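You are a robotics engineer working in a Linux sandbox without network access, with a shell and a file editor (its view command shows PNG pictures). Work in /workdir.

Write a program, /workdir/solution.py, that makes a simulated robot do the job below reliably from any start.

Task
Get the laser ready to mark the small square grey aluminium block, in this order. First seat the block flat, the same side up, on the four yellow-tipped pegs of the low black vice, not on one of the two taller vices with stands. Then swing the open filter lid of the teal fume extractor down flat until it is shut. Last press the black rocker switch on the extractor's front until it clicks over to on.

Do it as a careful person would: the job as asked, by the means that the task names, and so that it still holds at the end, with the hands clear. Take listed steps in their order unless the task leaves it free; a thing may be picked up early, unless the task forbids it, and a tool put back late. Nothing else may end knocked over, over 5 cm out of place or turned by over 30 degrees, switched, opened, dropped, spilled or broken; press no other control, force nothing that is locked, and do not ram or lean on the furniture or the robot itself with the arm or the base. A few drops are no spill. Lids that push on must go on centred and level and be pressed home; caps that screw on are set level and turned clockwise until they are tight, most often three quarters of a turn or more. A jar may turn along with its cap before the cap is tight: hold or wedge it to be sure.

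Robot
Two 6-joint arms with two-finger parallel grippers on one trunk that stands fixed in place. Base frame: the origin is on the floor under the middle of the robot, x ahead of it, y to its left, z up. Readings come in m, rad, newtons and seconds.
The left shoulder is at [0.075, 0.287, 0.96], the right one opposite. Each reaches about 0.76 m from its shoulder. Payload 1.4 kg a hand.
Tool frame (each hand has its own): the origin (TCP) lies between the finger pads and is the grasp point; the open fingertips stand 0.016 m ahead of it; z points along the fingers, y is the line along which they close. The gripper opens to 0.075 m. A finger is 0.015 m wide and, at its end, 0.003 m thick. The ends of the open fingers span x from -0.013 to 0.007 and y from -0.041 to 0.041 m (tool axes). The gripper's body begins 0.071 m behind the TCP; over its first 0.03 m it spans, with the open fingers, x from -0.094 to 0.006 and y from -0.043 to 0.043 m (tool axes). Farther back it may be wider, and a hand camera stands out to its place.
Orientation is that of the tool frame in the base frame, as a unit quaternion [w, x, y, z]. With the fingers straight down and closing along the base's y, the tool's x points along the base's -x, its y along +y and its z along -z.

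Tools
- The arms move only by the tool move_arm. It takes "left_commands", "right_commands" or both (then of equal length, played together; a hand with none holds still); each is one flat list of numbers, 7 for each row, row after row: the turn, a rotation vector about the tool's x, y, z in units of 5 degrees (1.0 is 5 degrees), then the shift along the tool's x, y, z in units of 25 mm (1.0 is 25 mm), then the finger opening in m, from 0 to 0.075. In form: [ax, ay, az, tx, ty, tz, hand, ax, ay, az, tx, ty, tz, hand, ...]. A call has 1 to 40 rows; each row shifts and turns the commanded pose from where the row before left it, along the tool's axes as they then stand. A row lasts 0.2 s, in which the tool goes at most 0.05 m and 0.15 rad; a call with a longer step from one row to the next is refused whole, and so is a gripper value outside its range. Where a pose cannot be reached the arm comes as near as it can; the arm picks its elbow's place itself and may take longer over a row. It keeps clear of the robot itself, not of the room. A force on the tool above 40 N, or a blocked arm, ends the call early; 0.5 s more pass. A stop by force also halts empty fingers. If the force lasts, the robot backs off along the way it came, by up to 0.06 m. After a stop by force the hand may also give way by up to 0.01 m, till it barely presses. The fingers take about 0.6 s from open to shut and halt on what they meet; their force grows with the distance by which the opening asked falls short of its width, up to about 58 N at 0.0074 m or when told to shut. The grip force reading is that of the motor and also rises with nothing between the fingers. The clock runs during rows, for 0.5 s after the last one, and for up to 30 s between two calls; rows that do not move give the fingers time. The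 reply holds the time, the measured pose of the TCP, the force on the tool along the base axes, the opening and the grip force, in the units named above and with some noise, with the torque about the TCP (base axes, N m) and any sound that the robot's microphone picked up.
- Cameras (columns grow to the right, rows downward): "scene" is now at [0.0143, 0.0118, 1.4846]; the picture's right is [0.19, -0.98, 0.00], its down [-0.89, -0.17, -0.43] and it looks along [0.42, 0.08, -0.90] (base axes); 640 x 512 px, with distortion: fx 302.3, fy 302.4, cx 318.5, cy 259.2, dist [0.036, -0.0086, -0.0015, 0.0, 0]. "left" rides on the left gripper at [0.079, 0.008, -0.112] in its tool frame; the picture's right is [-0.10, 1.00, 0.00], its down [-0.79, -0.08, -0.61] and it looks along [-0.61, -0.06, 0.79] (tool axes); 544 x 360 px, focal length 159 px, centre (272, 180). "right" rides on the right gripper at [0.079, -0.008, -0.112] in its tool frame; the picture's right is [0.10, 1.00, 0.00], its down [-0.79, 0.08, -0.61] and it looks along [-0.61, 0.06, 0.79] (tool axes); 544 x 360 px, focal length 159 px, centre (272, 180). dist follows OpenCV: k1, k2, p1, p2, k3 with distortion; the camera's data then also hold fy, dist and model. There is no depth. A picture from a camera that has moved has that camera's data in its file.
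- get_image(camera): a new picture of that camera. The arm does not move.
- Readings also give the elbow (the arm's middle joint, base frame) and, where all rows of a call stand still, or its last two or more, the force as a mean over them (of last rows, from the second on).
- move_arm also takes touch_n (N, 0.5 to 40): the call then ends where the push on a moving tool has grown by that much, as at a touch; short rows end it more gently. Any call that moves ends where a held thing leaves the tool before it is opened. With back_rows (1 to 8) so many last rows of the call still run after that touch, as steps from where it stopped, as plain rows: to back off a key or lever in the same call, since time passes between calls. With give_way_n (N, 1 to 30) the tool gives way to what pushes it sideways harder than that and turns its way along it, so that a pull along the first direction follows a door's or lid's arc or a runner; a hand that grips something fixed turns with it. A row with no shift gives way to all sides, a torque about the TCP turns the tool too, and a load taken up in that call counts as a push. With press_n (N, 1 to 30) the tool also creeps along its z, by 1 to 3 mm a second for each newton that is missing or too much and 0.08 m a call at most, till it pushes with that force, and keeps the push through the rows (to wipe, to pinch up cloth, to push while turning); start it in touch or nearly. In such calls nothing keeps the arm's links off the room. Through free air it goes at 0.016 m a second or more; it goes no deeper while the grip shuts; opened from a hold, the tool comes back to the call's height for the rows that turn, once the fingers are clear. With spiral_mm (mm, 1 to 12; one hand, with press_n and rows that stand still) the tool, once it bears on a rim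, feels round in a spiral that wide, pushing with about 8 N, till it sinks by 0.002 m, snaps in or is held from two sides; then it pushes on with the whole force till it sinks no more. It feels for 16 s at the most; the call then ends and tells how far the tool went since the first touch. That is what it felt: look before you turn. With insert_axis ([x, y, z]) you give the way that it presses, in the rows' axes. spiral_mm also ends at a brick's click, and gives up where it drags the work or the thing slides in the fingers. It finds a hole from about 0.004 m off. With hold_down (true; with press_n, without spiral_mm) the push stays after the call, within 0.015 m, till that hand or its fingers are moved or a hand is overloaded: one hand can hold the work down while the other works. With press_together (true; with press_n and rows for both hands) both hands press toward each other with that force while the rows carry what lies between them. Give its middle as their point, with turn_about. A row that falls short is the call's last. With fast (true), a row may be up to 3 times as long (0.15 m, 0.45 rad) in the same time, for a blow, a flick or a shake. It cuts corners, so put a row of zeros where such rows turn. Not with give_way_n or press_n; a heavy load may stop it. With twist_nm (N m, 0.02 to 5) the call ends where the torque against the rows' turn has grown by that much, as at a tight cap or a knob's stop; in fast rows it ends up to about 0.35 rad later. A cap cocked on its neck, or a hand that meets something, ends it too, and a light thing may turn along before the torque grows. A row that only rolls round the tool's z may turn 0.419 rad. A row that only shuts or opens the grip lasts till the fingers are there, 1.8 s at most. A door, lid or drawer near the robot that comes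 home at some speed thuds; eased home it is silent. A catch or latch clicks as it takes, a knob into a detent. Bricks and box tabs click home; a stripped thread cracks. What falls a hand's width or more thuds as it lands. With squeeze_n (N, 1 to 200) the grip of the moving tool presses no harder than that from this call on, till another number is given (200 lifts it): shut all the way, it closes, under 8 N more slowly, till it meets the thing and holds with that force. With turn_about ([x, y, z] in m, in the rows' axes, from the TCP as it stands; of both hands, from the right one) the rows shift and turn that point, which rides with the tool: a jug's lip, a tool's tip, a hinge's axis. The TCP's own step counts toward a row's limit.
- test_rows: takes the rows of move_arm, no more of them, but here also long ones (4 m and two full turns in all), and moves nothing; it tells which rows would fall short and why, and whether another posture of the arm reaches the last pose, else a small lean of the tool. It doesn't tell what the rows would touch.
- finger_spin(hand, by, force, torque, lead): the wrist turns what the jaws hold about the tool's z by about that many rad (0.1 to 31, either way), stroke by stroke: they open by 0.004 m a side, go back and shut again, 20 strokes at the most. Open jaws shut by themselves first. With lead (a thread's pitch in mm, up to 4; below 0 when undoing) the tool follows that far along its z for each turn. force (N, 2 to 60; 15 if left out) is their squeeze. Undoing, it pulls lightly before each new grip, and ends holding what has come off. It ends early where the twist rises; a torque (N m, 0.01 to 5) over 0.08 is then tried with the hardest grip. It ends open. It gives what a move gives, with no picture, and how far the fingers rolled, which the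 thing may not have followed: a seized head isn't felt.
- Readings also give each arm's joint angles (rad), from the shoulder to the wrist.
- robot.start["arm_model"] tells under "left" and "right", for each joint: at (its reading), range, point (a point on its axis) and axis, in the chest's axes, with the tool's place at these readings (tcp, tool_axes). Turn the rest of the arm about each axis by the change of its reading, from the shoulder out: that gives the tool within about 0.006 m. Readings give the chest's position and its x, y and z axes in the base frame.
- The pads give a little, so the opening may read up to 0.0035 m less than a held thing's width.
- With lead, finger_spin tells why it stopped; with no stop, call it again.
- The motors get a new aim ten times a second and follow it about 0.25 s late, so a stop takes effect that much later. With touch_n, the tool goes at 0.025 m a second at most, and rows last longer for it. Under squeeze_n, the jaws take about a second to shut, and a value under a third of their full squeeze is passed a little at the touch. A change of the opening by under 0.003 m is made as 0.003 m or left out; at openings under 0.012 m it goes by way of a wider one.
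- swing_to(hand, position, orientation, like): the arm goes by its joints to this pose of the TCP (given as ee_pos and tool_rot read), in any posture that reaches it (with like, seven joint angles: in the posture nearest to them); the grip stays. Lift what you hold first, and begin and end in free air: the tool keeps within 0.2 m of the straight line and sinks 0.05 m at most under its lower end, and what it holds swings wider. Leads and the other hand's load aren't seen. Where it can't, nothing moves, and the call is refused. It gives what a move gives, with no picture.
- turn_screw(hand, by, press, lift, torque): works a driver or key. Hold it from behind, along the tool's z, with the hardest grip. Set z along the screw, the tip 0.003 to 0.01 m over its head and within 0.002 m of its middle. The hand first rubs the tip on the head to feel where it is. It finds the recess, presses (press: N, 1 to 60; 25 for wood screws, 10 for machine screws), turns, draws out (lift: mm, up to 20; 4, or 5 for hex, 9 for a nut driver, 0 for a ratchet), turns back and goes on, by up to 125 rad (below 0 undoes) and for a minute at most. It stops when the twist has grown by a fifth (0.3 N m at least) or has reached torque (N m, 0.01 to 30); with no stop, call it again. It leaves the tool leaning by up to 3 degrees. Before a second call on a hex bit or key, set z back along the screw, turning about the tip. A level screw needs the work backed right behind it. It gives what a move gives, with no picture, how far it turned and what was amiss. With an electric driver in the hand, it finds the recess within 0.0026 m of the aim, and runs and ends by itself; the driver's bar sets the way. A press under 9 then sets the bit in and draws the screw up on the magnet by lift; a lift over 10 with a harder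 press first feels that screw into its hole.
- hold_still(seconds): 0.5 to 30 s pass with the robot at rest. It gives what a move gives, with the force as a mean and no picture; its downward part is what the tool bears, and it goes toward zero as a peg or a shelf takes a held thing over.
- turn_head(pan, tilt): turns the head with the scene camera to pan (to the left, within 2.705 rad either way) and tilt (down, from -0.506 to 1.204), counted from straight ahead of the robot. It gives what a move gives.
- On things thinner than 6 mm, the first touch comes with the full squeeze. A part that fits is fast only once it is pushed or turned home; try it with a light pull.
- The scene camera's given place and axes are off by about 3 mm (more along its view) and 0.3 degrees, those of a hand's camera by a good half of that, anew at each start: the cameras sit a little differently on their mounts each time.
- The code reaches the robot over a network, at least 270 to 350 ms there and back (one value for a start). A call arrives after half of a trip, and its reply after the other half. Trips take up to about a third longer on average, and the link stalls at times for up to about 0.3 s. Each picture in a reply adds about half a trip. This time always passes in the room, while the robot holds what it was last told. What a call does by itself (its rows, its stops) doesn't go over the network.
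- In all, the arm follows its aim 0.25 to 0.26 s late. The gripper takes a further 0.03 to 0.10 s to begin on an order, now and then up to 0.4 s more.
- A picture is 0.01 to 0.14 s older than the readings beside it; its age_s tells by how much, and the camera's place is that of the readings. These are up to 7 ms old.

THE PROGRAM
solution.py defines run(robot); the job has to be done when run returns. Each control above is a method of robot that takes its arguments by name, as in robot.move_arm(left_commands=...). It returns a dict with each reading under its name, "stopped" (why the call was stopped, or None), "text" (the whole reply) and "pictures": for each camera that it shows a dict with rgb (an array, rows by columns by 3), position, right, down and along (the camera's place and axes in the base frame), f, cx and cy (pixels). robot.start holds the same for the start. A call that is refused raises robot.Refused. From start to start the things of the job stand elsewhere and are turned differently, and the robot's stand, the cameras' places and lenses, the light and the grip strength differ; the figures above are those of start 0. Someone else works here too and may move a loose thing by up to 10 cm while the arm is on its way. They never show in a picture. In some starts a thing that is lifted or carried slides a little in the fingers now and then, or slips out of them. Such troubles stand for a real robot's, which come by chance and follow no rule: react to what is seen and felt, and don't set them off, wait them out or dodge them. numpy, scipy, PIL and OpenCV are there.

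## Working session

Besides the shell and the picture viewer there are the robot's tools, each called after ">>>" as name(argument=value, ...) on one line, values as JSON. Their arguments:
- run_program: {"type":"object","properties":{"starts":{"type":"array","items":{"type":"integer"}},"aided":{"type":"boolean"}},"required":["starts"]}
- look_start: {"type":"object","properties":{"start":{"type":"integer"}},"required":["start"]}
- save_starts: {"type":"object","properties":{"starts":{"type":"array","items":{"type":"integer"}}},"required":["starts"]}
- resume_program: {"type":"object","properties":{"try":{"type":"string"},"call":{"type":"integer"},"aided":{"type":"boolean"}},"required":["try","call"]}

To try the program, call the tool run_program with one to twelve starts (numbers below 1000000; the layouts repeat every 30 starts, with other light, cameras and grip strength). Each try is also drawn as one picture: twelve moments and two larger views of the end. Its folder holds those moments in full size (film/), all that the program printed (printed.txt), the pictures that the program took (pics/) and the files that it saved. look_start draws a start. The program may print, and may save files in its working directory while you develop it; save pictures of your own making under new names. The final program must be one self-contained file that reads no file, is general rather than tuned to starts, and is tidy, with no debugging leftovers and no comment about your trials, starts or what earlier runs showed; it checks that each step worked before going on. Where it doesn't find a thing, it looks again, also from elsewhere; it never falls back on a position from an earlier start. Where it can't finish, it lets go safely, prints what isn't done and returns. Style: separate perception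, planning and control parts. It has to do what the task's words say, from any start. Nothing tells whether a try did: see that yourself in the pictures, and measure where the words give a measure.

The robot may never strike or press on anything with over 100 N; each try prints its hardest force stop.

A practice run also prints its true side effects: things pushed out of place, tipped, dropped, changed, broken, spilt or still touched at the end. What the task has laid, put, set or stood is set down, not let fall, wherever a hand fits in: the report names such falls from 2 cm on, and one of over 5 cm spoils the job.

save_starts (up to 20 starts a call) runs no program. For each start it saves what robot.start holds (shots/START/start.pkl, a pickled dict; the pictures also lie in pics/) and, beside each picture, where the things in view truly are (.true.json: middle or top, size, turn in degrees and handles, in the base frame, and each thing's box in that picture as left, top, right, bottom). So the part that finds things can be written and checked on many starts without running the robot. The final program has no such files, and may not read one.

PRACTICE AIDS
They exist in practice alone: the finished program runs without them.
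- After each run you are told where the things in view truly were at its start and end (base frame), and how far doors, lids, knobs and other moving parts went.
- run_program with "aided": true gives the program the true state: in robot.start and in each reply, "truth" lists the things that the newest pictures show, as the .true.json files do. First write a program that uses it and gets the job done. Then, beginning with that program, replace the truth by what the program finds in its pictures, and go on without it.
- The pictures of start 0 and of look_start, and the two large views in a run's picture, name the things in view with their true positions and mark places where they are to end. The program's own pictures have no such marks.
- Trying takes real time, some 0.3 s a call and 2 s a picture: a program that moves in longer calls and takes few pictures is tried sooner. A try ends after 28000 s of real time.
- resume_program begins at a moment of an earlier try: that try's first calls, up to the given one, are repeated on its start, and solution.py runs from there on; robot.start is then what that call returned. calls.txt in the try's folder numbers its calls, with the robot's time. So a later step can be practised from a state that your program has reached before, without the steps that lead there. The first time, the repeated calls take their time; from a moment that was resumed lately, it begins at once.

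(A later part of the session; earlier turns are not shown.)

```bash
cd /workdir && ls && cat build.sh && cat src/00_head.py src/10_shapes.py src/15_kin.py
```

```text
__pycache__
ba.py
build.sh
devlib.py
kin0.py
pics
runs
sfm.pkl
sfm1.py
sfm2.py
sfm_data.py
sfm_matches.pkl
shots
show.py
sol.py
solution.py
src
start0
t1.py
t2.py
t3.py
t4.py
t5.py
t6.py
t7.py
tab.py
v
viz.py
#!/bin/sh
cd /workdir; cat src/[0-9]*.py > ${1:-sol.py}
"""Make the laser marker ready: seat the block, shut the filter lid, switch the extractor on.

The file has five parts: geometry, the shapes of robot and things, perception,
planning and control. The three steps of the job and run() stand at the end.
Lengths are in metres; a pose is a 4 x 4 matrix in the robot's base frame.
"""
from collections import namedtuple
from itertools import product

import cv2
import numpy as np
from scipy.ndimage import map_coordinates
from scipy.optimize import minimize
from scipy.spatial.transform import Rotation


class Trouble(Exception):
    """A step can't be finished; the message says why."""


# =============================================================================
# Geometry
# =============================================================================

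def vec(*values):
    return np.array(values, float)


def pose(position=(0, 0, 0), turn=(0, 0, 0)):
    """Pose from a position and a rotation vector; stacks of them give a stack."""
    position, turn = np.broadcast_arrays(np.asarray(position, float), np.asarray(turn, float))
    result = np.zeros(position.shape[:-1] + (4, 4))
    matrices = Rotation.from_rotvec(turn.reshape(-1, 3).copy()).as_matrix()
    result[..., :3, :3] = matrices.reshape(turn.shape + (3,))
    result[..., :3, 3] = position
    result[..., 3, 3] = 1
    return result


def upright(x, y, z, yaw):
    """Pose of a thing that stands level."""
    x, y, z, yaw = np.broadcast_arrays(x, y, z, yaw)
    return pose(np.stack([x, y, z], -1), np.stack([0 * yaw, 0 * yaw, yaw], -1))


def turned(axis, degrees):
    return pose(turn=np.radians(degrees) * np.eye(3)['xyz'.index(axis)])


def shifted(frame, offset):
    """The same pose, moved along the base axes."""
    return pose(offset) @ frame


def inverse(frame):
    return np.linalg.inv(frame)


def place(frame, points):
    """Points given in a frame (or in each of a stack of frames), in its parent's axes."""
    points = np.asarray(points, float)
    if points.ndim == 1:
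        return frame[..., :3, :3] @ points + frame[..., :3, 3]
    return points @ np.swapaxes(frame[..., :3, :3], -1, -2) + frame[..., None, :3, 3]


def origin(frame):
    return frame[..., :3, 3]


def yaw_of(frame):
    return np.arctan2(frame[1, 0], frame[0, 0])


def wrapped(angle, period=2 * np.pi):
    return (angle + period / 2) % period - period / 2


def turn_between(first, second):
    """Rotation vector, in the first pose's axes, that takes it to the second."""
    return Rotation.from_matrix(first[:3, :3].T @ second[:3, :3]).as_rotvec()


def gap_between(first, second):
    """Distance and angle between two poses."""
    return (np.linalg.norm(origin(second) - origin(first)),
            np.linalg.norm(turn_between(first, second)))


def line_between(first, second, step, turn_step):
    """Evenly spaced poses after the first, up to and including the second."""
    distance, angle = gap_between(first, second)
    count = int(max(1, np.ceil(distance / step), np.ceil(angle / turn_step)))
    share = np.arange(1, count + 1)[:, None] / count
    poses = first @ pose(turn=share * turn_between(first, second))
    poses[:, :3, 3] = origin(first) + share * (origin(second) - origin(first))
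    return poses


def grid(*axes):
    """All combinations of the given values, one to a row."""
    return np.stack(np.meshgrid(*axes, indexing='ij'), -1).reshape(-1, len(axes))


def spread(reach, step):
    count = int(round(reach / step))
    return np.arange(-count, count + 1) * step


# =============================================================================
# Shapes of the robot and of the things (sizes only; places come from pictures)
# =============================================================================

class Box(namedtuple('Box', 'name frame half')):
    @classmethod
    def span(cls, name, xs, ys, zs, frame=np.eye(4)):
        limits = vec(xs, ys, zs)
        return cls(name, frame @ pose(limits.mean(1)), (limits[:, 1] - limits[:, 0]) / 2)

    def placed(self, frame):
        return Box(self.name, frame @ self.frame, self.half)


# ---- The arm, with the upper arm upright and the forearm and fingers pointing ahead.
JOINT_AXES = vec((0, 0, 1), (0, 1, 0), (0, 1, 0), (0, 1, 0), (0, 0, -1), (1, 0, 0))
JOINT_POINTS = vec((0, 0, 0), (0.02, 0, 0), (0.02, 0, 0.264), (0.265, 0, 0.324),
                   (0.339, 0, 0.324), (0.339, 0, 0.324))
JOINT_ZERO = vec(0, 0, np.pi / 2, 0, np.pi / 2, 0)
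TOOL_AT_ZERO = pose((0.5053, 0, 0.28)) @ turned('y', 90)
LINK_BALLS = {
    1: [(0.02, 0, z, 0.042) for z in (0.05, 0.11, 0.17, 0.22)],
    2: [(0.02, 0, 0.265, 0.048), (0.05, 0, 0.315, 0.048), (0.265, -0.012, 0.324, 0.037),
        (0.265, 0.012, 0.324, 0.037)] + [(x, 0, 0.324, 0.036) for x in (0.1, 0.14, 0.18, 0.22)],
    3: [(0.3, 0, 0.365, 0.03), (0.339, 0, 0.372, 0.033), (0.339, 0, 0.397, 0.035)],
    4: [(x, 0, 0.324, 0.033) for x in (0.33, 0.365, 0.4)],
}
PALM_BALLS = [(x, y, -0.079, 0.013) for x in (-0.085, -0.065, -0.044, -0.023, -0.003)
              for y in (-0.034, 0.034)] + [
    (-0.085, 0, -0.079, 0.013), (-0.003, 0, -0.079, 0.013), (0.02, 0, -0.125, 0.012),
    (0.05, 0, -0.124, 0.014), (0.086, 0, -0.119, 0.027)]
FINGER_BALLS = [(x, 0.015, -0.062, 0.012) for x in (-0.08, -0.055, -0.028, -0.002)] + [
    (-0.038, 0.009, -0.038, 0.01), (-0.001, 0.01, -0.038, 0.01), (-0.024, 0.006, -0.02, 0.007),
    (0.001, 0.007, -0.02, 0.007), (-0.014, 0.003, -0.004, 0.005), (0.003, 0.003, -0.004, 0.005),
    (-0.005, 0.001, 0.0125, 0.0035), (0.0035, 0.001, 0.0125, 0.0035)]

# ---- The laser station. Its frame lies on the desk under the middle of the white tile,
# with x toward the wall and y to the left.
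DESK_HEIGHT = 0.75
TILE_TOP = 0.034
PLATE_TOP = 0.025
TRAY_FRAME = pose((-0.041, 0, 0.167)) @ turned('y', -44)
FURNITURE = [
    Box.span('desk', (-0.17, 0.5), (-0.9, 1.5), (-0.05, 0)),
    Box.span('wall', (0.47, 0.6), (-1.2, 1.5), (-0.8, 1.5)),
    Box.span('side wall', (-1.0, 0.6), (-1.1, -0.9), (-0.8, 1.5)),
    Box.span('plate', (-0.159, 0.45), (-0.202, 0.146), (0, PLATE_TOP)),
    Box.span('tile', (-0.154, 0.154), (-0.2, 0.125), (0, TILE_TOP)),
    Box.span('laser head', (-0.075, 0.45), (-0.079, 0.026), (0.335, 0.5)),
    Box.span('column', (0.2, 0.45), (-0.19, -0.07), (0, 1.0)),
    Box.span('tray', (0, 0.26), (0.15, 0.58), (-0.008, 0.006), TRAY_FRAME),
    Box.span('tray clamp', (0.04, 0.1), (0.128, 0.24), (-0.012, 0.04), TRAY_FRAME),
    Box.span('locker', (-0.046, 0.11), (0.258, 0.44), (0, 0.162)),
    Box.span('locker handle', (-0.072, -0.04), (0.31, 0.345), (0.04, 0.15)),
    Box.span('plastic block', (-0.17, -0.052), (0.279, 0.345), (0, 0.014)),
    Box.span('mouse', (-0.09, 0.012), (-0.352, -0.288), (0, 0.034)),
    Box.span('control box', (0, 0.45), (-0.69, -0.45), (0, 0.42)),
    Box.span('tall vices', (0.03, 0.45), (-0.69, -0.45), (0.4, 0.65)),
    Box.span('key strap', (-0.036, 0.05), (-0.53, -0.412), (0.3, 0.445)),
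    Box.span('buttons', (-0.036, 0.0), (-0.66, -0.48), (0.33, 0.4)),
]

# ---- The block. Its frame lies at its middle.
BLOCK_HALF = vec(0.02, 0.02, 0.01)

# ---- The low vice. Its frame lies between the four peg tips, with its screw along y.
PEG_OFFSET = 0.016
PEG_RADIUS = 0.0068
PEG_HEIGHT = 0.014
VICE_HEIGHT = 0.054
VICE_SOLIDS = [Box.span('vice', (-0.028, 0.028), (-0.055, 0.038), (-VICE_HEIGHT, -PEG_HEIGHT)),
               Box.span('pegs', (-0.023, 0.023), (-0.023, 0.023), (-PEG_HEIGHT, 0))]

# ---- The extractor. Its frame lies on the desk under the rocker, in the plane of its
# front, with x into the body.
EXTRACTOR_TOP = 0.085
HINGE = vec(0, -0.0807, 0.072)
HOOD_FRAME = pose((-0.06, 0.068, 0.128)) @ turned('z', -12) @ turned('y', 8)
EXTRACTOR_SOLIDS = [
    Box.span('extractor', (0, 0.194), (-0.081, 0.081), (0, EXTRACTOR_TOP)),
    Box.span('hood', (-0.004, 0.022), (-0.046, 0.046), (-0.07, 0.07), HOOD_FRAME),
    Box.span('hood', (0.02, 0.05), (-0.03, 0.03), (-0.03, 0.055), HOOD_FRAME),
    Box.span('hose', (0, 0.19), (-0.022, 0.022), (0.13, 0.19),
             pose((-0.01, 0.055, 0)) @ turned('z', -21)),
    Box.span('hose', (0.135, 0.185), (-0.038, 0.012), (0.08, 0.16)),
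]


class Kinematics:
    """Joint angles, link frames and bulk of one arm; all methods take stacks."""

    def __init__(self, hand, start):
        model = start['arm_model'][hand]
        self.limits = np.delete(vec(*model['range']), 2, 0)
        self.mount = pose(vec(*start['chest position']) + vec(*model['point'][0]) * (1, 1, 0))
        mirror = -1 if hand == 'left' else 1
        self.signs = vec(mirror, 1, 1, 1, mirror, mirror)

    def links(self, joints):
        angles = (joints - JOINT_ZERO) * self.signs
        frames, frame = [], self.mount
        for index, (axis, point) in enumerate(zip(JOINT_AXES, JOINT_POINTS)):
            frame = frame @ pose(point, angles[..., index, None] * axis) @ pose(-point)
            frames.append(frame)
        return frames

    def tool(self, joints):
        return self.links(joints)[-1] @ TOOL_AT_ZERO

    def solve(self, tools):
        """Elbow-up joint angles for tool poses; NaN where a pose is out of reach."""
        hand = inverse(self.mount) @ tools @ inverse(TOOL_AT_ZERO)
        wrist = place(hand, JOINT_POINTS[4])
        swing = np.arctan2(wrist[..., 1], wrist[..., 0])
        axes = (upright(0, 0, 0, -swing) @ hand)[..., :3, :3]
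        bend = -np.arcsin(np.clip(axes[..., 1, 0], -1, 1))
        pitch = np.arctan2(-axes[..., 2, 0], axes[..., 0, 0])
        roll = np.arctan2(-axes[..., 1, 2], axes[..., 1, 1])
        upper, fore, neck = np.diff(JOINT_POINTS[1:5], axis=0)
        ahead = np.hypot(wrist[..., 0], wrist[..., 1]) - JOINT_POINTS[1, 0] - neck[0] * np.cos(pitch)
        up = wrist[..., 2] + neck[0] * np.sin(pitch)
        first, second = np.linalg.norm(upper), np.linalg.norm(fore)
        cosine = (ahead ** 2 + up ** 2 - first ** 2 - second ** 2) / (2 * first * second)
        fold = np.arccos(np.where(np.abs(cosine) < 0.97, cosine, np.nan))
        shoulder = (np.arctan2(ahead, up)
                    - np.arctan2(second * np.sin(fold), first + second * np.cos(fold)))
        elbow = fold - np.arctan2(fore[0], fore[2])
        angles = np.stack([swing, shoulder, elbow, pitch - shoulder - elbow, bend, roll], -1)
        return angles * self.signs + JOINT_ZERO

    def slack(self, joints):
        """How far the nearest joint is from its stop; -1 where there is no solution."""
        room = np.minimum(joints - self.limits[:, 0], self.limits[:, 1] - joints).min(-1)
        return np.nan_to_num(room, nan=-1.0)

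    def balls(self, joints, opening):
        """Centres and radii of balls that cover the arm; the fingers' come last."""
        frames = self.links(np.nan_to_num(joints))
        finger = vec(*FINGER_BALLS) + (0, opening / 2, 0, 0)
        parts = [(frames[link], vec(*balls)) for link, balls in LINK_BALLS.items()]
        parts.append((frames[-1] @ TOOL_AT_ZERO,
                      np.vstack([PALM_BALLS, finger, finger * (1, -1, 1, 1)])))
        return (np.concatenate([place(frame, balls[:, :3]) for frame, balls in parts], -2),
                np.concatenate([balls[:, 3] for _, balls in parts]))


def distance_to(box, points):
    """Signed distance from points to a box."""
    beyond = np.abs((points - origin(box.frame)) @ box.frame[:3, :3]) - box.half
    return np.linalg.norm(np.maximum(beyond, 0), axis=-1) + np.minimum(beyond.max(-1), 0)
```

```bash
cd /workdir && cat devlib.py sfm_data.py viz.py show.py && cat solution.py
```

```text
import numpy as np, pickle, os
from scipy.spatial.transform import Rotation as Rot
np.set_printoptions(precision=4, suppress=True, linewidth=200)
def q2R(q): return Rot.from_quat([q[1],q[2],q[3],q[0]]).as_matrix()
def R2q(R):
    q=Rot.from_matrix(R).as_quat(); return [q[3],q[0],q[1],q[2]]
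def rv(v): return Rot.from_rotvec(v).as_matrix()
def Rz(d): return rv([0,0,np.radians(d)])
def Ry(d): return rv([0,np.radians(d),0])
def Rx(d): return rv([np.radians(d),0,0])
DOWN=np.diag([-1.,1,-1])
def tool(yaw,pitch=0,roll=0):
    # pitch: fingers lean forward (deg), roll about tool z
    return Rz(yaw)@Ry(-pitch)@DOWN@Rz(roll)
class Dev:
    def __init__(s,robot):
        s.r=robot; s.last=robot.start; s.log=[robot.start]; s.cmd={}; s.open={}
        for h in ('left','right'):
            s.cmd[h]=s.pose(h); s.open[h]=min(0.075,max(0,s.last[h+'_opening']))
    def pose(s,h): return np.array(s.last[h+'_ee_pos']),q2R(s.last[h+'_tool_rot'])
    def rec(s,r,tag=''):
        r['tag']=tag
        s.log.append(r)
        if 'left_ee_pos' in r: s.last=r
        return r
    def rows(s,h,p,R,op,step=0.03,astep=0.12):
        p0,R0=s.cmd[h]
        w=Rot.from_matrix(R0.T@R).as_rotvec()
        n=int(max(1,np.ceil(np.linalg.norm(p-p0)/step),np.ceil(np.linalg.norm(w)/astep)))
        out=[]
        for i in range(n):
            Ri=R0@rv(w*i/n)
            out+=list(w/n/np.radians(5))+list(Ri.T@(p-p0)/n/0.025)+[op]
        return [float(x) for x in out]
    def go(s,h,p,R,op=None,step=0.03,astep=0.12,tag='',**kw):
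        p=np.array(p,float)
        if op is not None: s.open[h]=op
        rows=s.rows(h,p,R,s.open[h],step,astep)
        r=s.rec(s.r.move_arm(**{h+'_commands':rows},**kw),tag)
        s.cmd[h]=(p,R)
        pm,Rm=s.pose(h)
        print(len(s.log)-1,tag,h,'cmd',p,'err',(pm-p)*1000,'rot',np.degrees(Rot.from_matrix(Rm@R.T).as_rotvec()).round(1),'F',r[h+'_ft_force'],'op',r[h+'_opening'],'q',r[h+'_joint angles'],r['stopped'],list(r['pictures']))
        if r['stopped']: s.cmd[h]=s.pose(h)
        return r
    def img(s,c,tag=''): return s.rec(s.r.get_image(camera=c),tag)
    def head(s,pan,tilt): return s.rec(s.r.turn_head(pan=pan,tilt=tilt),'head')
    def save(s): pickle.dump(s.log,open('log.pkl','wb'))
def world_of(truth):
    """(R,t) that maps the workshop frame (= base frame of start 0) to this start's base frame"""
    p=[t for t in truth if t['name']=='flat peg vice pegs'][0]
    R=Rz(p['yaw']+90); return R,np.array(p['top'])-R@np.array([0.42,0.224,0.824])
from devlib import *
import json,glob,cv2
def start_frame(s):
    for c in ['scene','left','right']:
        T=json.load(open(f'/workdir/shots/{s%30}/pics/000_{c}.true.json'))['things']
        if any(t['name']=='flat peg vice pegs' for t in T): return world_of(T)
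def views_of(log,s,name):
    W,t=start_frame(s); out=[]; last=None
    for i,r in enumerate(log):
        if 'left_ee_pos' in r: last=r
        for c,p in r['pictures'].items():
            R=np.stack([p['right'],p['down'],p['along']],1); u,_,vt=np.linalg.svd(R); R=u@vt
            v=dict(id=f'{name}:{i}:{c}',cam=c,start=s,rgb=p['rgb'],R=W.T@R,p=W.T@(p['position']-t),fx=p['f'],fy=p.get('fy',p['f']),cx=p['cx'],cy=p['cy'],dist=np.array(p.get('dist',np.zeros(5))),W=W,t=t,
               q={h:np.array(last[h+'_joint angles']) for h in('left','right')},
               tool={h:(W.T@(np.array(last[h+'_ee_pos'])-t),W.T@q2R(last[h+'_tool_rot'])) for h in('left','right')},op={h:last[h+'_opening'] for h in('left','right')})
            out.append(v)
    return out
def load_all():
    V=[]
    V+=views_of(pickle.load(open('runs/006_start15/log.pkl','rb')),15,'006')
    V+=views_of(pickle.load(open('runs/005_start0/log.pkl','rb')),0,'005')
    for s in range(1,30):
        if s==15: continue
        V+=[v for v in views_of([pickle.load(open(f'shots/{s}/start.pkl','rb'))],s,f's{s}') if v['cam']=='scene']
    return V
def norm(v,uv):
    K=np.array([[v['fx'],0,v['cx']],[0,v['fy'],v['cy']],[0,0,1]])
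    return cv2.undistortPoints(np.array(uv,float).reshape(-1,1,2)+0.5,K,v['dist']).reshape(-1,2)
def proj(v,X,R=None,p=None):
    R=v['R'] if R is None else R; p=v['p'] if p is None else p
    Y=(np.asarray(X,float).reshape(-1,3)-p)@R
    x=Y[:,:2]/np.maximum(Y[:,2:],1e-4); r2=np.minimum((x**2).sum(1),3); k1,k2,p1,p2,k3=v['dist']
    f=1+k1*r2+k2*r2**2
    xd=np.c_[x[:,0]*f+2*p1*x[:,0]*x[:,1]+p2*(r2+2*x[:,0]**2),x[:,1]*f+p1*(r2+2*x[:,1]**2)+2*p2*x[:,0]*x[:,1]]
    return xd*[v['fx'],v['fy']]+[v['cx']-0.5,v['cy']-0.5],Y[:,2]
from sfm_data import *
def load_posed():
    V=load_all(); R,p,*_=pickle.load(open('/workdir/sfm.pkl','rb'))
    if os.path.exists('/workdir/sfm_align.pkl'):
        s,A,t=pickle.load(open('/workdir/sfm_align.pkl','rb')); R=A@R; p=s*p@A.T+t
    for v,a,b in zip(V,R,p): v['R0'],v['p0']=v['R'],v['p']; v['R'],v['p']=a,b
    return V
def box_edges(c,size,yaw=0,R=None):
    R=Rz(yaw) if R is None else R
    P=np.array([[x,y,z] for x in(-1,1) for y in(-1,1) for z in(-1,1)])*np.array(size)/2@R.T+c
    return [(P[i],P[j]) for i in range(8) for j in range(i+1,8) if bin(i^j).count('1')==1]
def aabb(lo,hi): lo=np.array(lo);hi=np.array(hi); return box_edges((lo+hi)/2,hi-lo)
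def circle(c,r,n=24):
    P=[np.array(c)+r*np.array([np.cos(a),np.sin(a),0]) for a in np.linspace(0,2*np.pi,n+1)]; return list(zip(P[:-1],P[1:]))
def draw(v,edges,s=3,centre=None,size=(160,160),gamma=0.7,pts=(),grid=False,flip=True):
    H,W=v['rgb'].shape[:2]
    if centre is None: x0,y0,size=0,0,(W,H)
    else:
        c=proj(v,centre)[0][0] if len(centre)==3 else centre; x0=int(c[0]-size[0]/2); y0=int(c[1]-size[1]/2)
    sg=-1 if(v['cam']!='scene' and flip) else 1
    ox=(size[0]*s-1)/2-sg*s*(x0+(size[0]-1)/2); oy=(size[1]*s-1)/2-sg*s*(y0+(size[1]-1)/2)
    im=cv2.warpAffine((255*(v['rgb'][...,::-1]/255.)**gamma).astype(np.uint8),np.array([[sg*s,0,ox],[0,sg*s,oy]],float),(int(size[0]*s),int(size[1]*s)),flags=cv2.INTER_CUBIC)
    T=lambda u:np.clip(u*sg*s+[ox,oy],-1e4,1e4)
    for e in edges:
        col=e[2] if len(e)>2 else (255,0,255)
        u,z=proj(v,np.linspace(e[0],e[1],12)); u=(T(u)*16).astype(int)
        for k in range(11):
            if z[k]>0.02 and z[k+1]>0.02: cv2.line(im,tuple(u[k]),tuple(u[k+1]),col,1,cv2.LINE_AA,4)
    for P in pts:
        u,z=proj(v,P[:3])
        if z[0]>0.02: cv2.circle(im,tuple((T(u[0])*16).astype(int)),32,(0,0,255),-1,cv2.LINE_AA,4)
    if grid:
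        for x in range(-(-x0//grid)*grid,x0+size[0],grid):
            X=int(T(np.array([x,0]))[0]); cv2.line(im,(X,0),(X,8),(0,255,255)); cv2.putText(im,str(x),(X-12,20),0,0.38,(0,255,255))
            for y in range(-(-y0//grid)*grid,y0+size[1],grid): cv2.drawMarker(im,tuple(T(np.array([x,y])).astype(int)),(0,255,255),cv2.MARKER_CROSS,5)
        for y in range(-(-y0//grid)*grid,y0+size[1],grid):
            Y=int(T(np.array([0,y]))[1]); cv2.putText(im,str(y),(2,Y+4),0,0.38,(0,255,255))
    cv2.putText(im,v['id'],(4,im.shape[0]-6),0,0.5,(0,255,0)); return im
def sheet(ims,n,fn='/workdir/v/m.png'):
    H=max(i.shape[0] for i in ims);W=max(i.shape[1] for i in ims)
    out=np.zeros((H*((len(ims)+n-1)//n),W*n,3),np.uint8)
    for k,i in enumerate(ims): out[k//n*H:k//n*H+i.shape[0],k%n*W:k%n*W+i.shape[1]]=i
    cv2.imwrite(fn,out)
def tri(V,obs):
    A=np.zeros((3,3));b=np.zeros(3)
    for i,u in obs.items():
        v=V[i]; d=v['R']@np.r_[norm(v,u)[0],1]; d/=np.linalg.norm(d); P=(np.eye(3)-np.outer(d,d))*(0.15 if v['cam']=='scene' else 1); A+=P; b+=P@v['p']
    X=np.linalg.solve(A,b); return X,[round(float(np.linalg.norm(proj(V[i],X)[0][0]-u)),1) for i,u in obs.items()]
import sys,glob,cv2,numpy as np
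# show.py run idx... [-s scale] [-c x0,y0,x1,y1] [-n cols] [-g gamma]
a=sys.argv[1:]; opt={'-s':'1','-c':None,'-n':'3','-g':'1','-o':'v/m.png','-r':'1'}
for k in list(opt):
    if k in a: i=a.index(k); opt[k]=a[i+1]; del a[i:i+2]
run=glob.glob(f'runs/{a[0]}*')[0]
fs=[]
for i in a[1:]:
    fs+=sorted(glob.glob(f'{run}/pics/{int(i):03d}_*.png' if i.isdigit() else f'{run}/pics/*{i}.png'))
ims=[]
for f in fs:
    im=cv2.imread(f)
    if opt['-c']: x0,y0,x1,y1=map(int,opt['-c'].split(',')); im=im[y0:y1,x0:x1]
    if 'scene' not in f and opt['-r']=='1': im=im[::-1,::-1]
    s=float(opt['-s']); im=cv2.resize(im,None,fx=s,fy=s,interpolation=cv2.INTER_CUBIC if s>=1 else cv2.INTER_AREA)
    im=(255*(im/255.)**float(opt['-g'])).astype(np.uint8)
    cv2.putText(im,f.split('/')[-1],(4,14),0,0.5,(0,255,255),1); ims.append(im)
H=max(i.shape[0] for i in ims);W=max(i.shape[1] for i in ims);n=min(int(opt['-n']),len(ims))
out=np.zeros((H*((len(ims)+n-1)//n),W*n,3),np.uint8)
for k,i in enumerate(ims): out[k//n*H:k//n*H+i.shape[0],k%n*W:k%n*W+i.shape[1]]=i
cv2.imwrite(opt['-o'],out); print(out.shape)
import sys; sys.path.insert(0,'/workdir')
from devlib import *
def run(robot):
    d=Dev(robot)
    tr=robot.start['truth']
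    print(type(tr), list(tr)[:2])
    W,t=np.eye(3),np.array([0,-0.05,0])
    def L(p,R,op=None): d.go('left',W@p+t,W@R,op); d.img('left')
    def Rr(p,R,op=None): d.go('right',W@p+t,W@R,op); d.img('right')
    try:
        r=d.go('right',[0.22,-0.42,1.0],tool(0))
        r=d.go('left',[0.22,0.40,1.0],tool(0))
        for pan,tilt in [(0,0.95),(0.4,0.8),(-0.4,0.8),(0,0.6)]: d.head(pan,tilt); d.img('scene')
        d.head(0,0.95)
        L([0.28,0.45,1.0],tool(0,30))
        L([0.33,0.45,0.92],tool(0,45))
        L([0.33,0.45,0.92],tool(-30,60))
        L([0.33,0.45,0.86],tool(-30,45))
        L([0.35,0.40,0.86],tool(-15,25))
        L([0.36,0.36,0.83],tool(0,20))
        L([0.40,0.36,0.83],tool(20,20))
        L([0.40,0.36,0.83],tool(-20,20))
        L([0.36,0.30,0.90],tool(0,20))
        L([0.36,0.30,0.93],tool(0,50))
        L([0.36,0.22,0.95],tool(20,60))
        L([0.36,0.15,0.95],tool(30,50))
        L([0.38,0.224,0.88],tool(0,30))
        L([0.42,0.224,0.865],tool(0,30))
        L([0.42,0.224,0.865],tool(0,20))
        L([0.45,0.224,0.865],tool(0,30))
        L([0.48,0.224,0.865],tool(0,25))
        L([0.45,0.224,0.865],tool(0,55))
        L([0.44,0.19,0.865],tool(-35,50))
        L([0.44,0.19,0.865],tool(-45,25))
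        L([0.44,0.26,0.865],tool(35,40))
        L([0.45,0.10,0.90],tool(-45,50))
        L([0.48,0.02,0.90],tool(-45,45))
        L([0.35,0.10,0.95],tool(-30,45))
        d.go('left',[0.22,0.40,1.0],tool(0))
        Rr([0.28,-0.35,1.0],tool(0,45))
        Rr([0.30,-0.25,1.05],tool(20,60))
        Rr([0.30,-0.10,1.05],tool(30,60))
        Rr([0.35,-0.05,0.95],tool(45,45))
        Rr([0.40,-0.05,0.92],tool(-15,40))
        Rr([0.35,-0.2,0.95],tool(0,30))
        Rr([0.42,-0.2,0.88],tool(0,30))
        Rr([0.42,-0.2,0.86],tool(20,45))
        Rr([0.42,-0.18,0.86],tool(-20,45))
        Rr([0.45,-0.19,0.92],tool(0,45))
        Rr([0.50,-0.21,0.92],tool(0,45),0.0)
        Rr([0.53,-0.22,0.92],tool(0,30))
        Rr([0.57,-0.22,0.93],tool(0,30))
        Rr([0.60,-0.22,0.95],tool(0,30))
        Rr([0.53,-0.22,0.93],tool(0,30,60))
        Rr([0.53,-0.22,0.93],tool(0,45,-60))
        Rr([0.50,-0.21,0.88],tool(0,45))
        Rr([0.50,-0.20,0.84],tool(0,45))
        Rr([0.50,-0.19,0.83],tool(15,45))
        Rr([0.50,-0.19,0.83],tool(25,35))
        Rr([0.50,-0.21,0.85],tool(-10,60))
        Rr([0.49,-0.21,0.86],tool(0,60,-60))
        Rr([0.49,-0.21,0.86],tool(0,60,70))
    finally: d.save()
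```

View /workdir/start0/pics/000_scene.png

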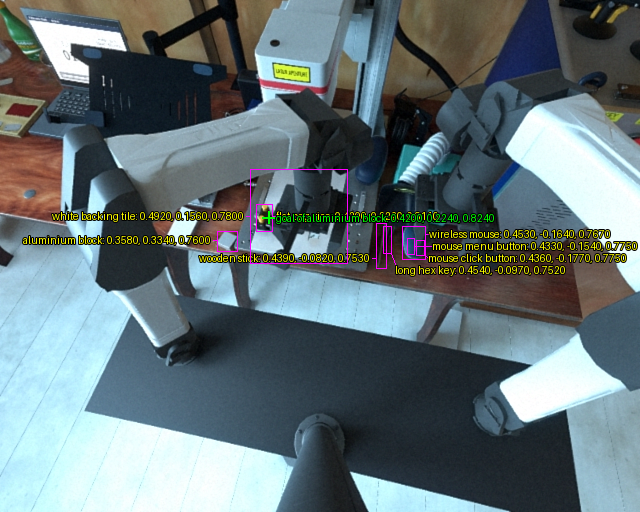

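```bash
cd /workdir && ls runs/006_start15/pics | head -80 && python show.py 006 1 2 3 4 -n 2 -s 1.3 && cat shots/0/pics/000_scene.true.json | python -c "
import json,sys
d=json.load(sys.stdin)
for t in d['things']: print(t)
"
```

```text
000_left.json
000_left.png
000_right.json
000_right.png
000_scene.json
000_scene.png
005_scene.json
005_scene.png
007_scene.json
007_scene.png
009_scene.json
009_scene.png
011_scene.json
011_scene.png
014_left.json
014_left.png
017_left.json
017_left.png
019_left.json
019_left.png
021_left.json
021_left.png
024_left.json
024_left.png
026_left.json
026_left.png
028_left.json
028_left.png
031_left.json
031_left.png
033_left.json
033_left.png
035_left.json
035_left.png
038_left.json
038_left.png
040_left.json
040_left.png
042_left.json
042_left.png
045_left.json
045_left.png
047_left.json
047_left.png
049_left.json
049_left.png
052_left.json
052_left.png
054_left.json
054_left.png
056_left.json
056_left.png
059_left.json
059_left.png
062_left.json
062_left.png
064_left.json
064_left.png
067_left.json
067_left.png
069_left.json
069_left.png
073_right.json
073_right.png
075_right.json
075_right.png
078_right.json
078_right.png
080_right.json
080_right.png
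083_right.json
083_right.png
085_right.json
085_right.png
087_right.json
087_right.png
090_right.json
090_right.png
092_right.json
092_right.pngTraceback (most recent call last):
  File "/workdir/show.py", line 18, in <module>
    H=max(i.shape[0] for i in ims);W=max(i.shape[1] for i in ims);n=min(int(opt['-n']),len(ims))
ValueError: max() iterable argument is empty
```

```bash
cd /workdir && python show.py 006 5 7 9 11 -n 2 -s 1.3 ; cat shots/0/pics/000_scene.true.json | python -c "
import json,sys
d=json.load(sys.stdin)
for t in d['things']: print(t)
"
```

```text
(1332, 1664, 3)
{'name': 'aluminium block', 'centre': [0.358, 0.334, 0.76], 'size': [0.04, 0.04, 0.02], 'yaw': 75.0, 'tilt': 0, 'foot_top_z': [0.75, 0.77], 'box': [217, 231, 237, 251]}
{'name': 'flat peg vice pegs', 'top': [0.42, 0.224, 0.824], 'size': [0.032, 0.032], 'yaw': -90.0}
{'name': 'extractor filter lid', 'centre': [0.57, -0.251, 0.854], 'handles': [[0.525, -0.24, 0.873]], 'moves': 'turns', 'axis': [1.0, -0.09, 0.0], 'pivot': [0.62, -0.252, 0.822], 'now': 80.0, 'shut_open': [0.0, 88.0]}
{'name': 'extractor switch', 'centre': [0.526, -0.163, 0.804], 'handles': [[0.523, -0.163, 0.804]], 'moves': 'turns', 'axis': [0.09, 1.0, 0.0], 'pivot': [0.529, -0.163, 0.805], 'now': -12.0, 'shut_open': [-12.0, 12.0]}
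{'name': 'lens cap', 'centre': [0.472, 0.129, 1.09], 'size': [0.097, 0.097, 0.01], 'yaw': -90.0, 'tilt': 180, 'foot_top_z': [1.085, 1.095]}
{'name': 'flat peg vice screw', 'centre': [0.42, 0.177, 0.802], 'handles': [[0.42, 0.176, 0.802]], 'moves': 'turns', 'axis': [0.0, 1.0, 0.0], 'pivot': [0.42, 0.18, 0.802], 'now': 0.0, 'shut_open': [0.0, 360.0]}
{'name': 'key strap', 'centre': [0.494, -0.297, 1.098], 'corners': [[0.527, -0.29, 1.171], [0.512, -0.276, 1.111], [0.461, -0.353, 1.087], [0.461, -0.353, 1.087]], 'top_z': 1.171}
{'name': 'flat peg vice jaw', 'centre': [0.42, 0.204, 0.811], 'moves': 'slides', 'axis': [0.0, -1.0, 0.0], 'now': -0.0, 'shut_open': [-0.018, 0.002]}
{'name': 'mouse menu button', 'centre': [0.433, -0.154, 0.775], 'handles': [[0.429, -0.154, 0.778]], 'moves': 'slides', 'axis': [0.0, 0.0, -1.0], 'now': -0.0, 'shut_open': [0.0, 0.001], 'box': [407, 238, 414, 254]}
{'name': 'mouse click button', 'centre': [0.436, -0.177, 0.775], 'handles': [[0.432, -0.178, 0.778]], 'moves': 'slides', 'axis': [0.0, 0.0, -1.0], 'now': -0.0, 'shut_open': [0.0, 0.001], 'box': [416, 240, 424, 255]}
{'name': 'flat peg vice', 'centre': [0.42, 0.222, 0.811], 'size': [0.076, 0.056, 0.054], 'yaw': -90.0, 'tilt': 0, 'foot_top_z': [0.784, 0.838], 'box': [256, 204, 272, 231]}
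{'name': 'laser key', 'centre': [0.472, -0.35, 1.113], 'handles': [[0.466, -0.35, 1.113]], 'moves': 'turns', 'axis': [1.0, 0.0, 0.0], 'pivot': [0.492, -0.35, 1.113], 'now': -0.0, 'shut_open': [0.0, 90.0]}
{'name': 'wireless mouse', 'centre': [0.453, -0.164, 0.767], 'size': [0.058, 0.099, 0.034], 'yaw': -83.0, 'tilt': 0, 'foot_top_z': [0.75, 0.784], 'box': [402, 226, 425, 259]}
{'name': 'wooden stick', 'centre': [0.439, -0.082, 0.753], 'size': [0.012, 0.152, 0.006], 'yaw': -90.0, 'tilt': 9, 'foot_top_z': [0.749, 0.757], 'box': [376, 223, 386, 268]}
{'name': 'long hex key', 'centre': [0.454, -0.097, 0.752], 'size': [0.023, 0.084, 0.005], 'yaw': -90.0, 'tilt': 0, 'foot_top_z': [0.749, 0.754], 'box': [383, 226, 391, 253]}
{'name': 'white backing tile', 'centre': [0.492, 0.156, 0.78], 'size': [0.211, 0.308, 0.01], 'yaw': -90.0, 'tilt': 0, 'foot_top_z': [0.775, 0.784], 'box': [250, 169, 347, 263]}
```

View /workdir/v/m.png

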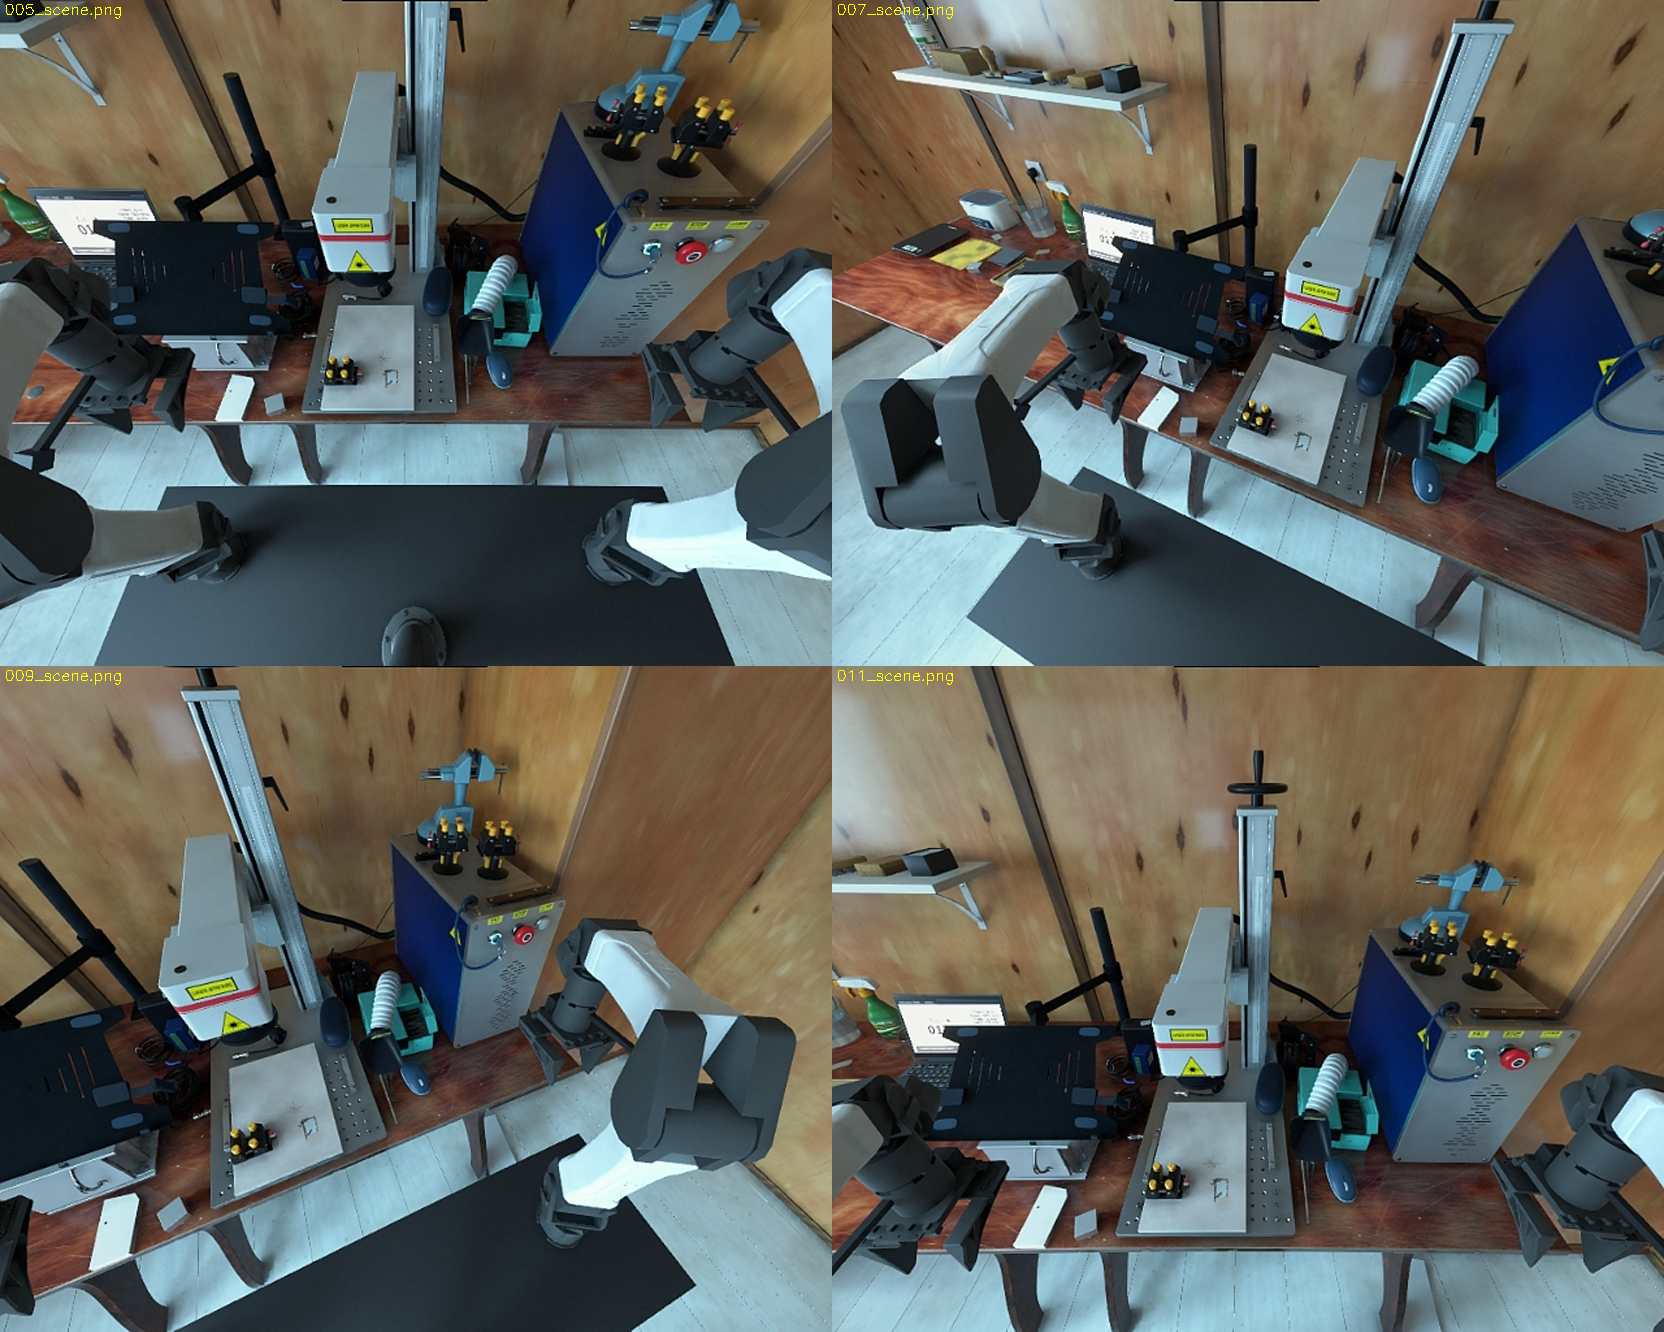

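```bash
cd /workdir && python show.py 006 14 17 24 26 28 31 33 35 42 45 47 49 -n 3 -s 1.0 -g 0.8; ls runs/006_start15/pics | grep right.png | tr '\n' ' '; ls runs/005_start0/pics | grep png | tr '\n' ' '
```

```text
(1440, 1632, 3)
000_right.png 073_right.png 075_right.png 078_right.png 080_right.png 083_right.png 085_right.png 087_right.png 090_right.png 092_right.png 095_right.png 097_right.png 099_right.png 102_right.png 104_right.png 106_right.png 109_right.png 111_right.png 113_right.png 116_right.png 118_right.png 120_right.png 123_right.png 125_right.png 000_left.png 000_right.png 000_scene.png 005_scene.png 007_left.png 009_left.png 012_left.png 014_left.png 016_left.png 017_scene.png 019_left.png 021_left.png 022_scene.png 024_left.png 028_right.png 030_right.png 033_right.png 035_right.png 036_scene.png 038_right.png 039_scene.png 041_right.png 042_scene.png 044_right.png 
```

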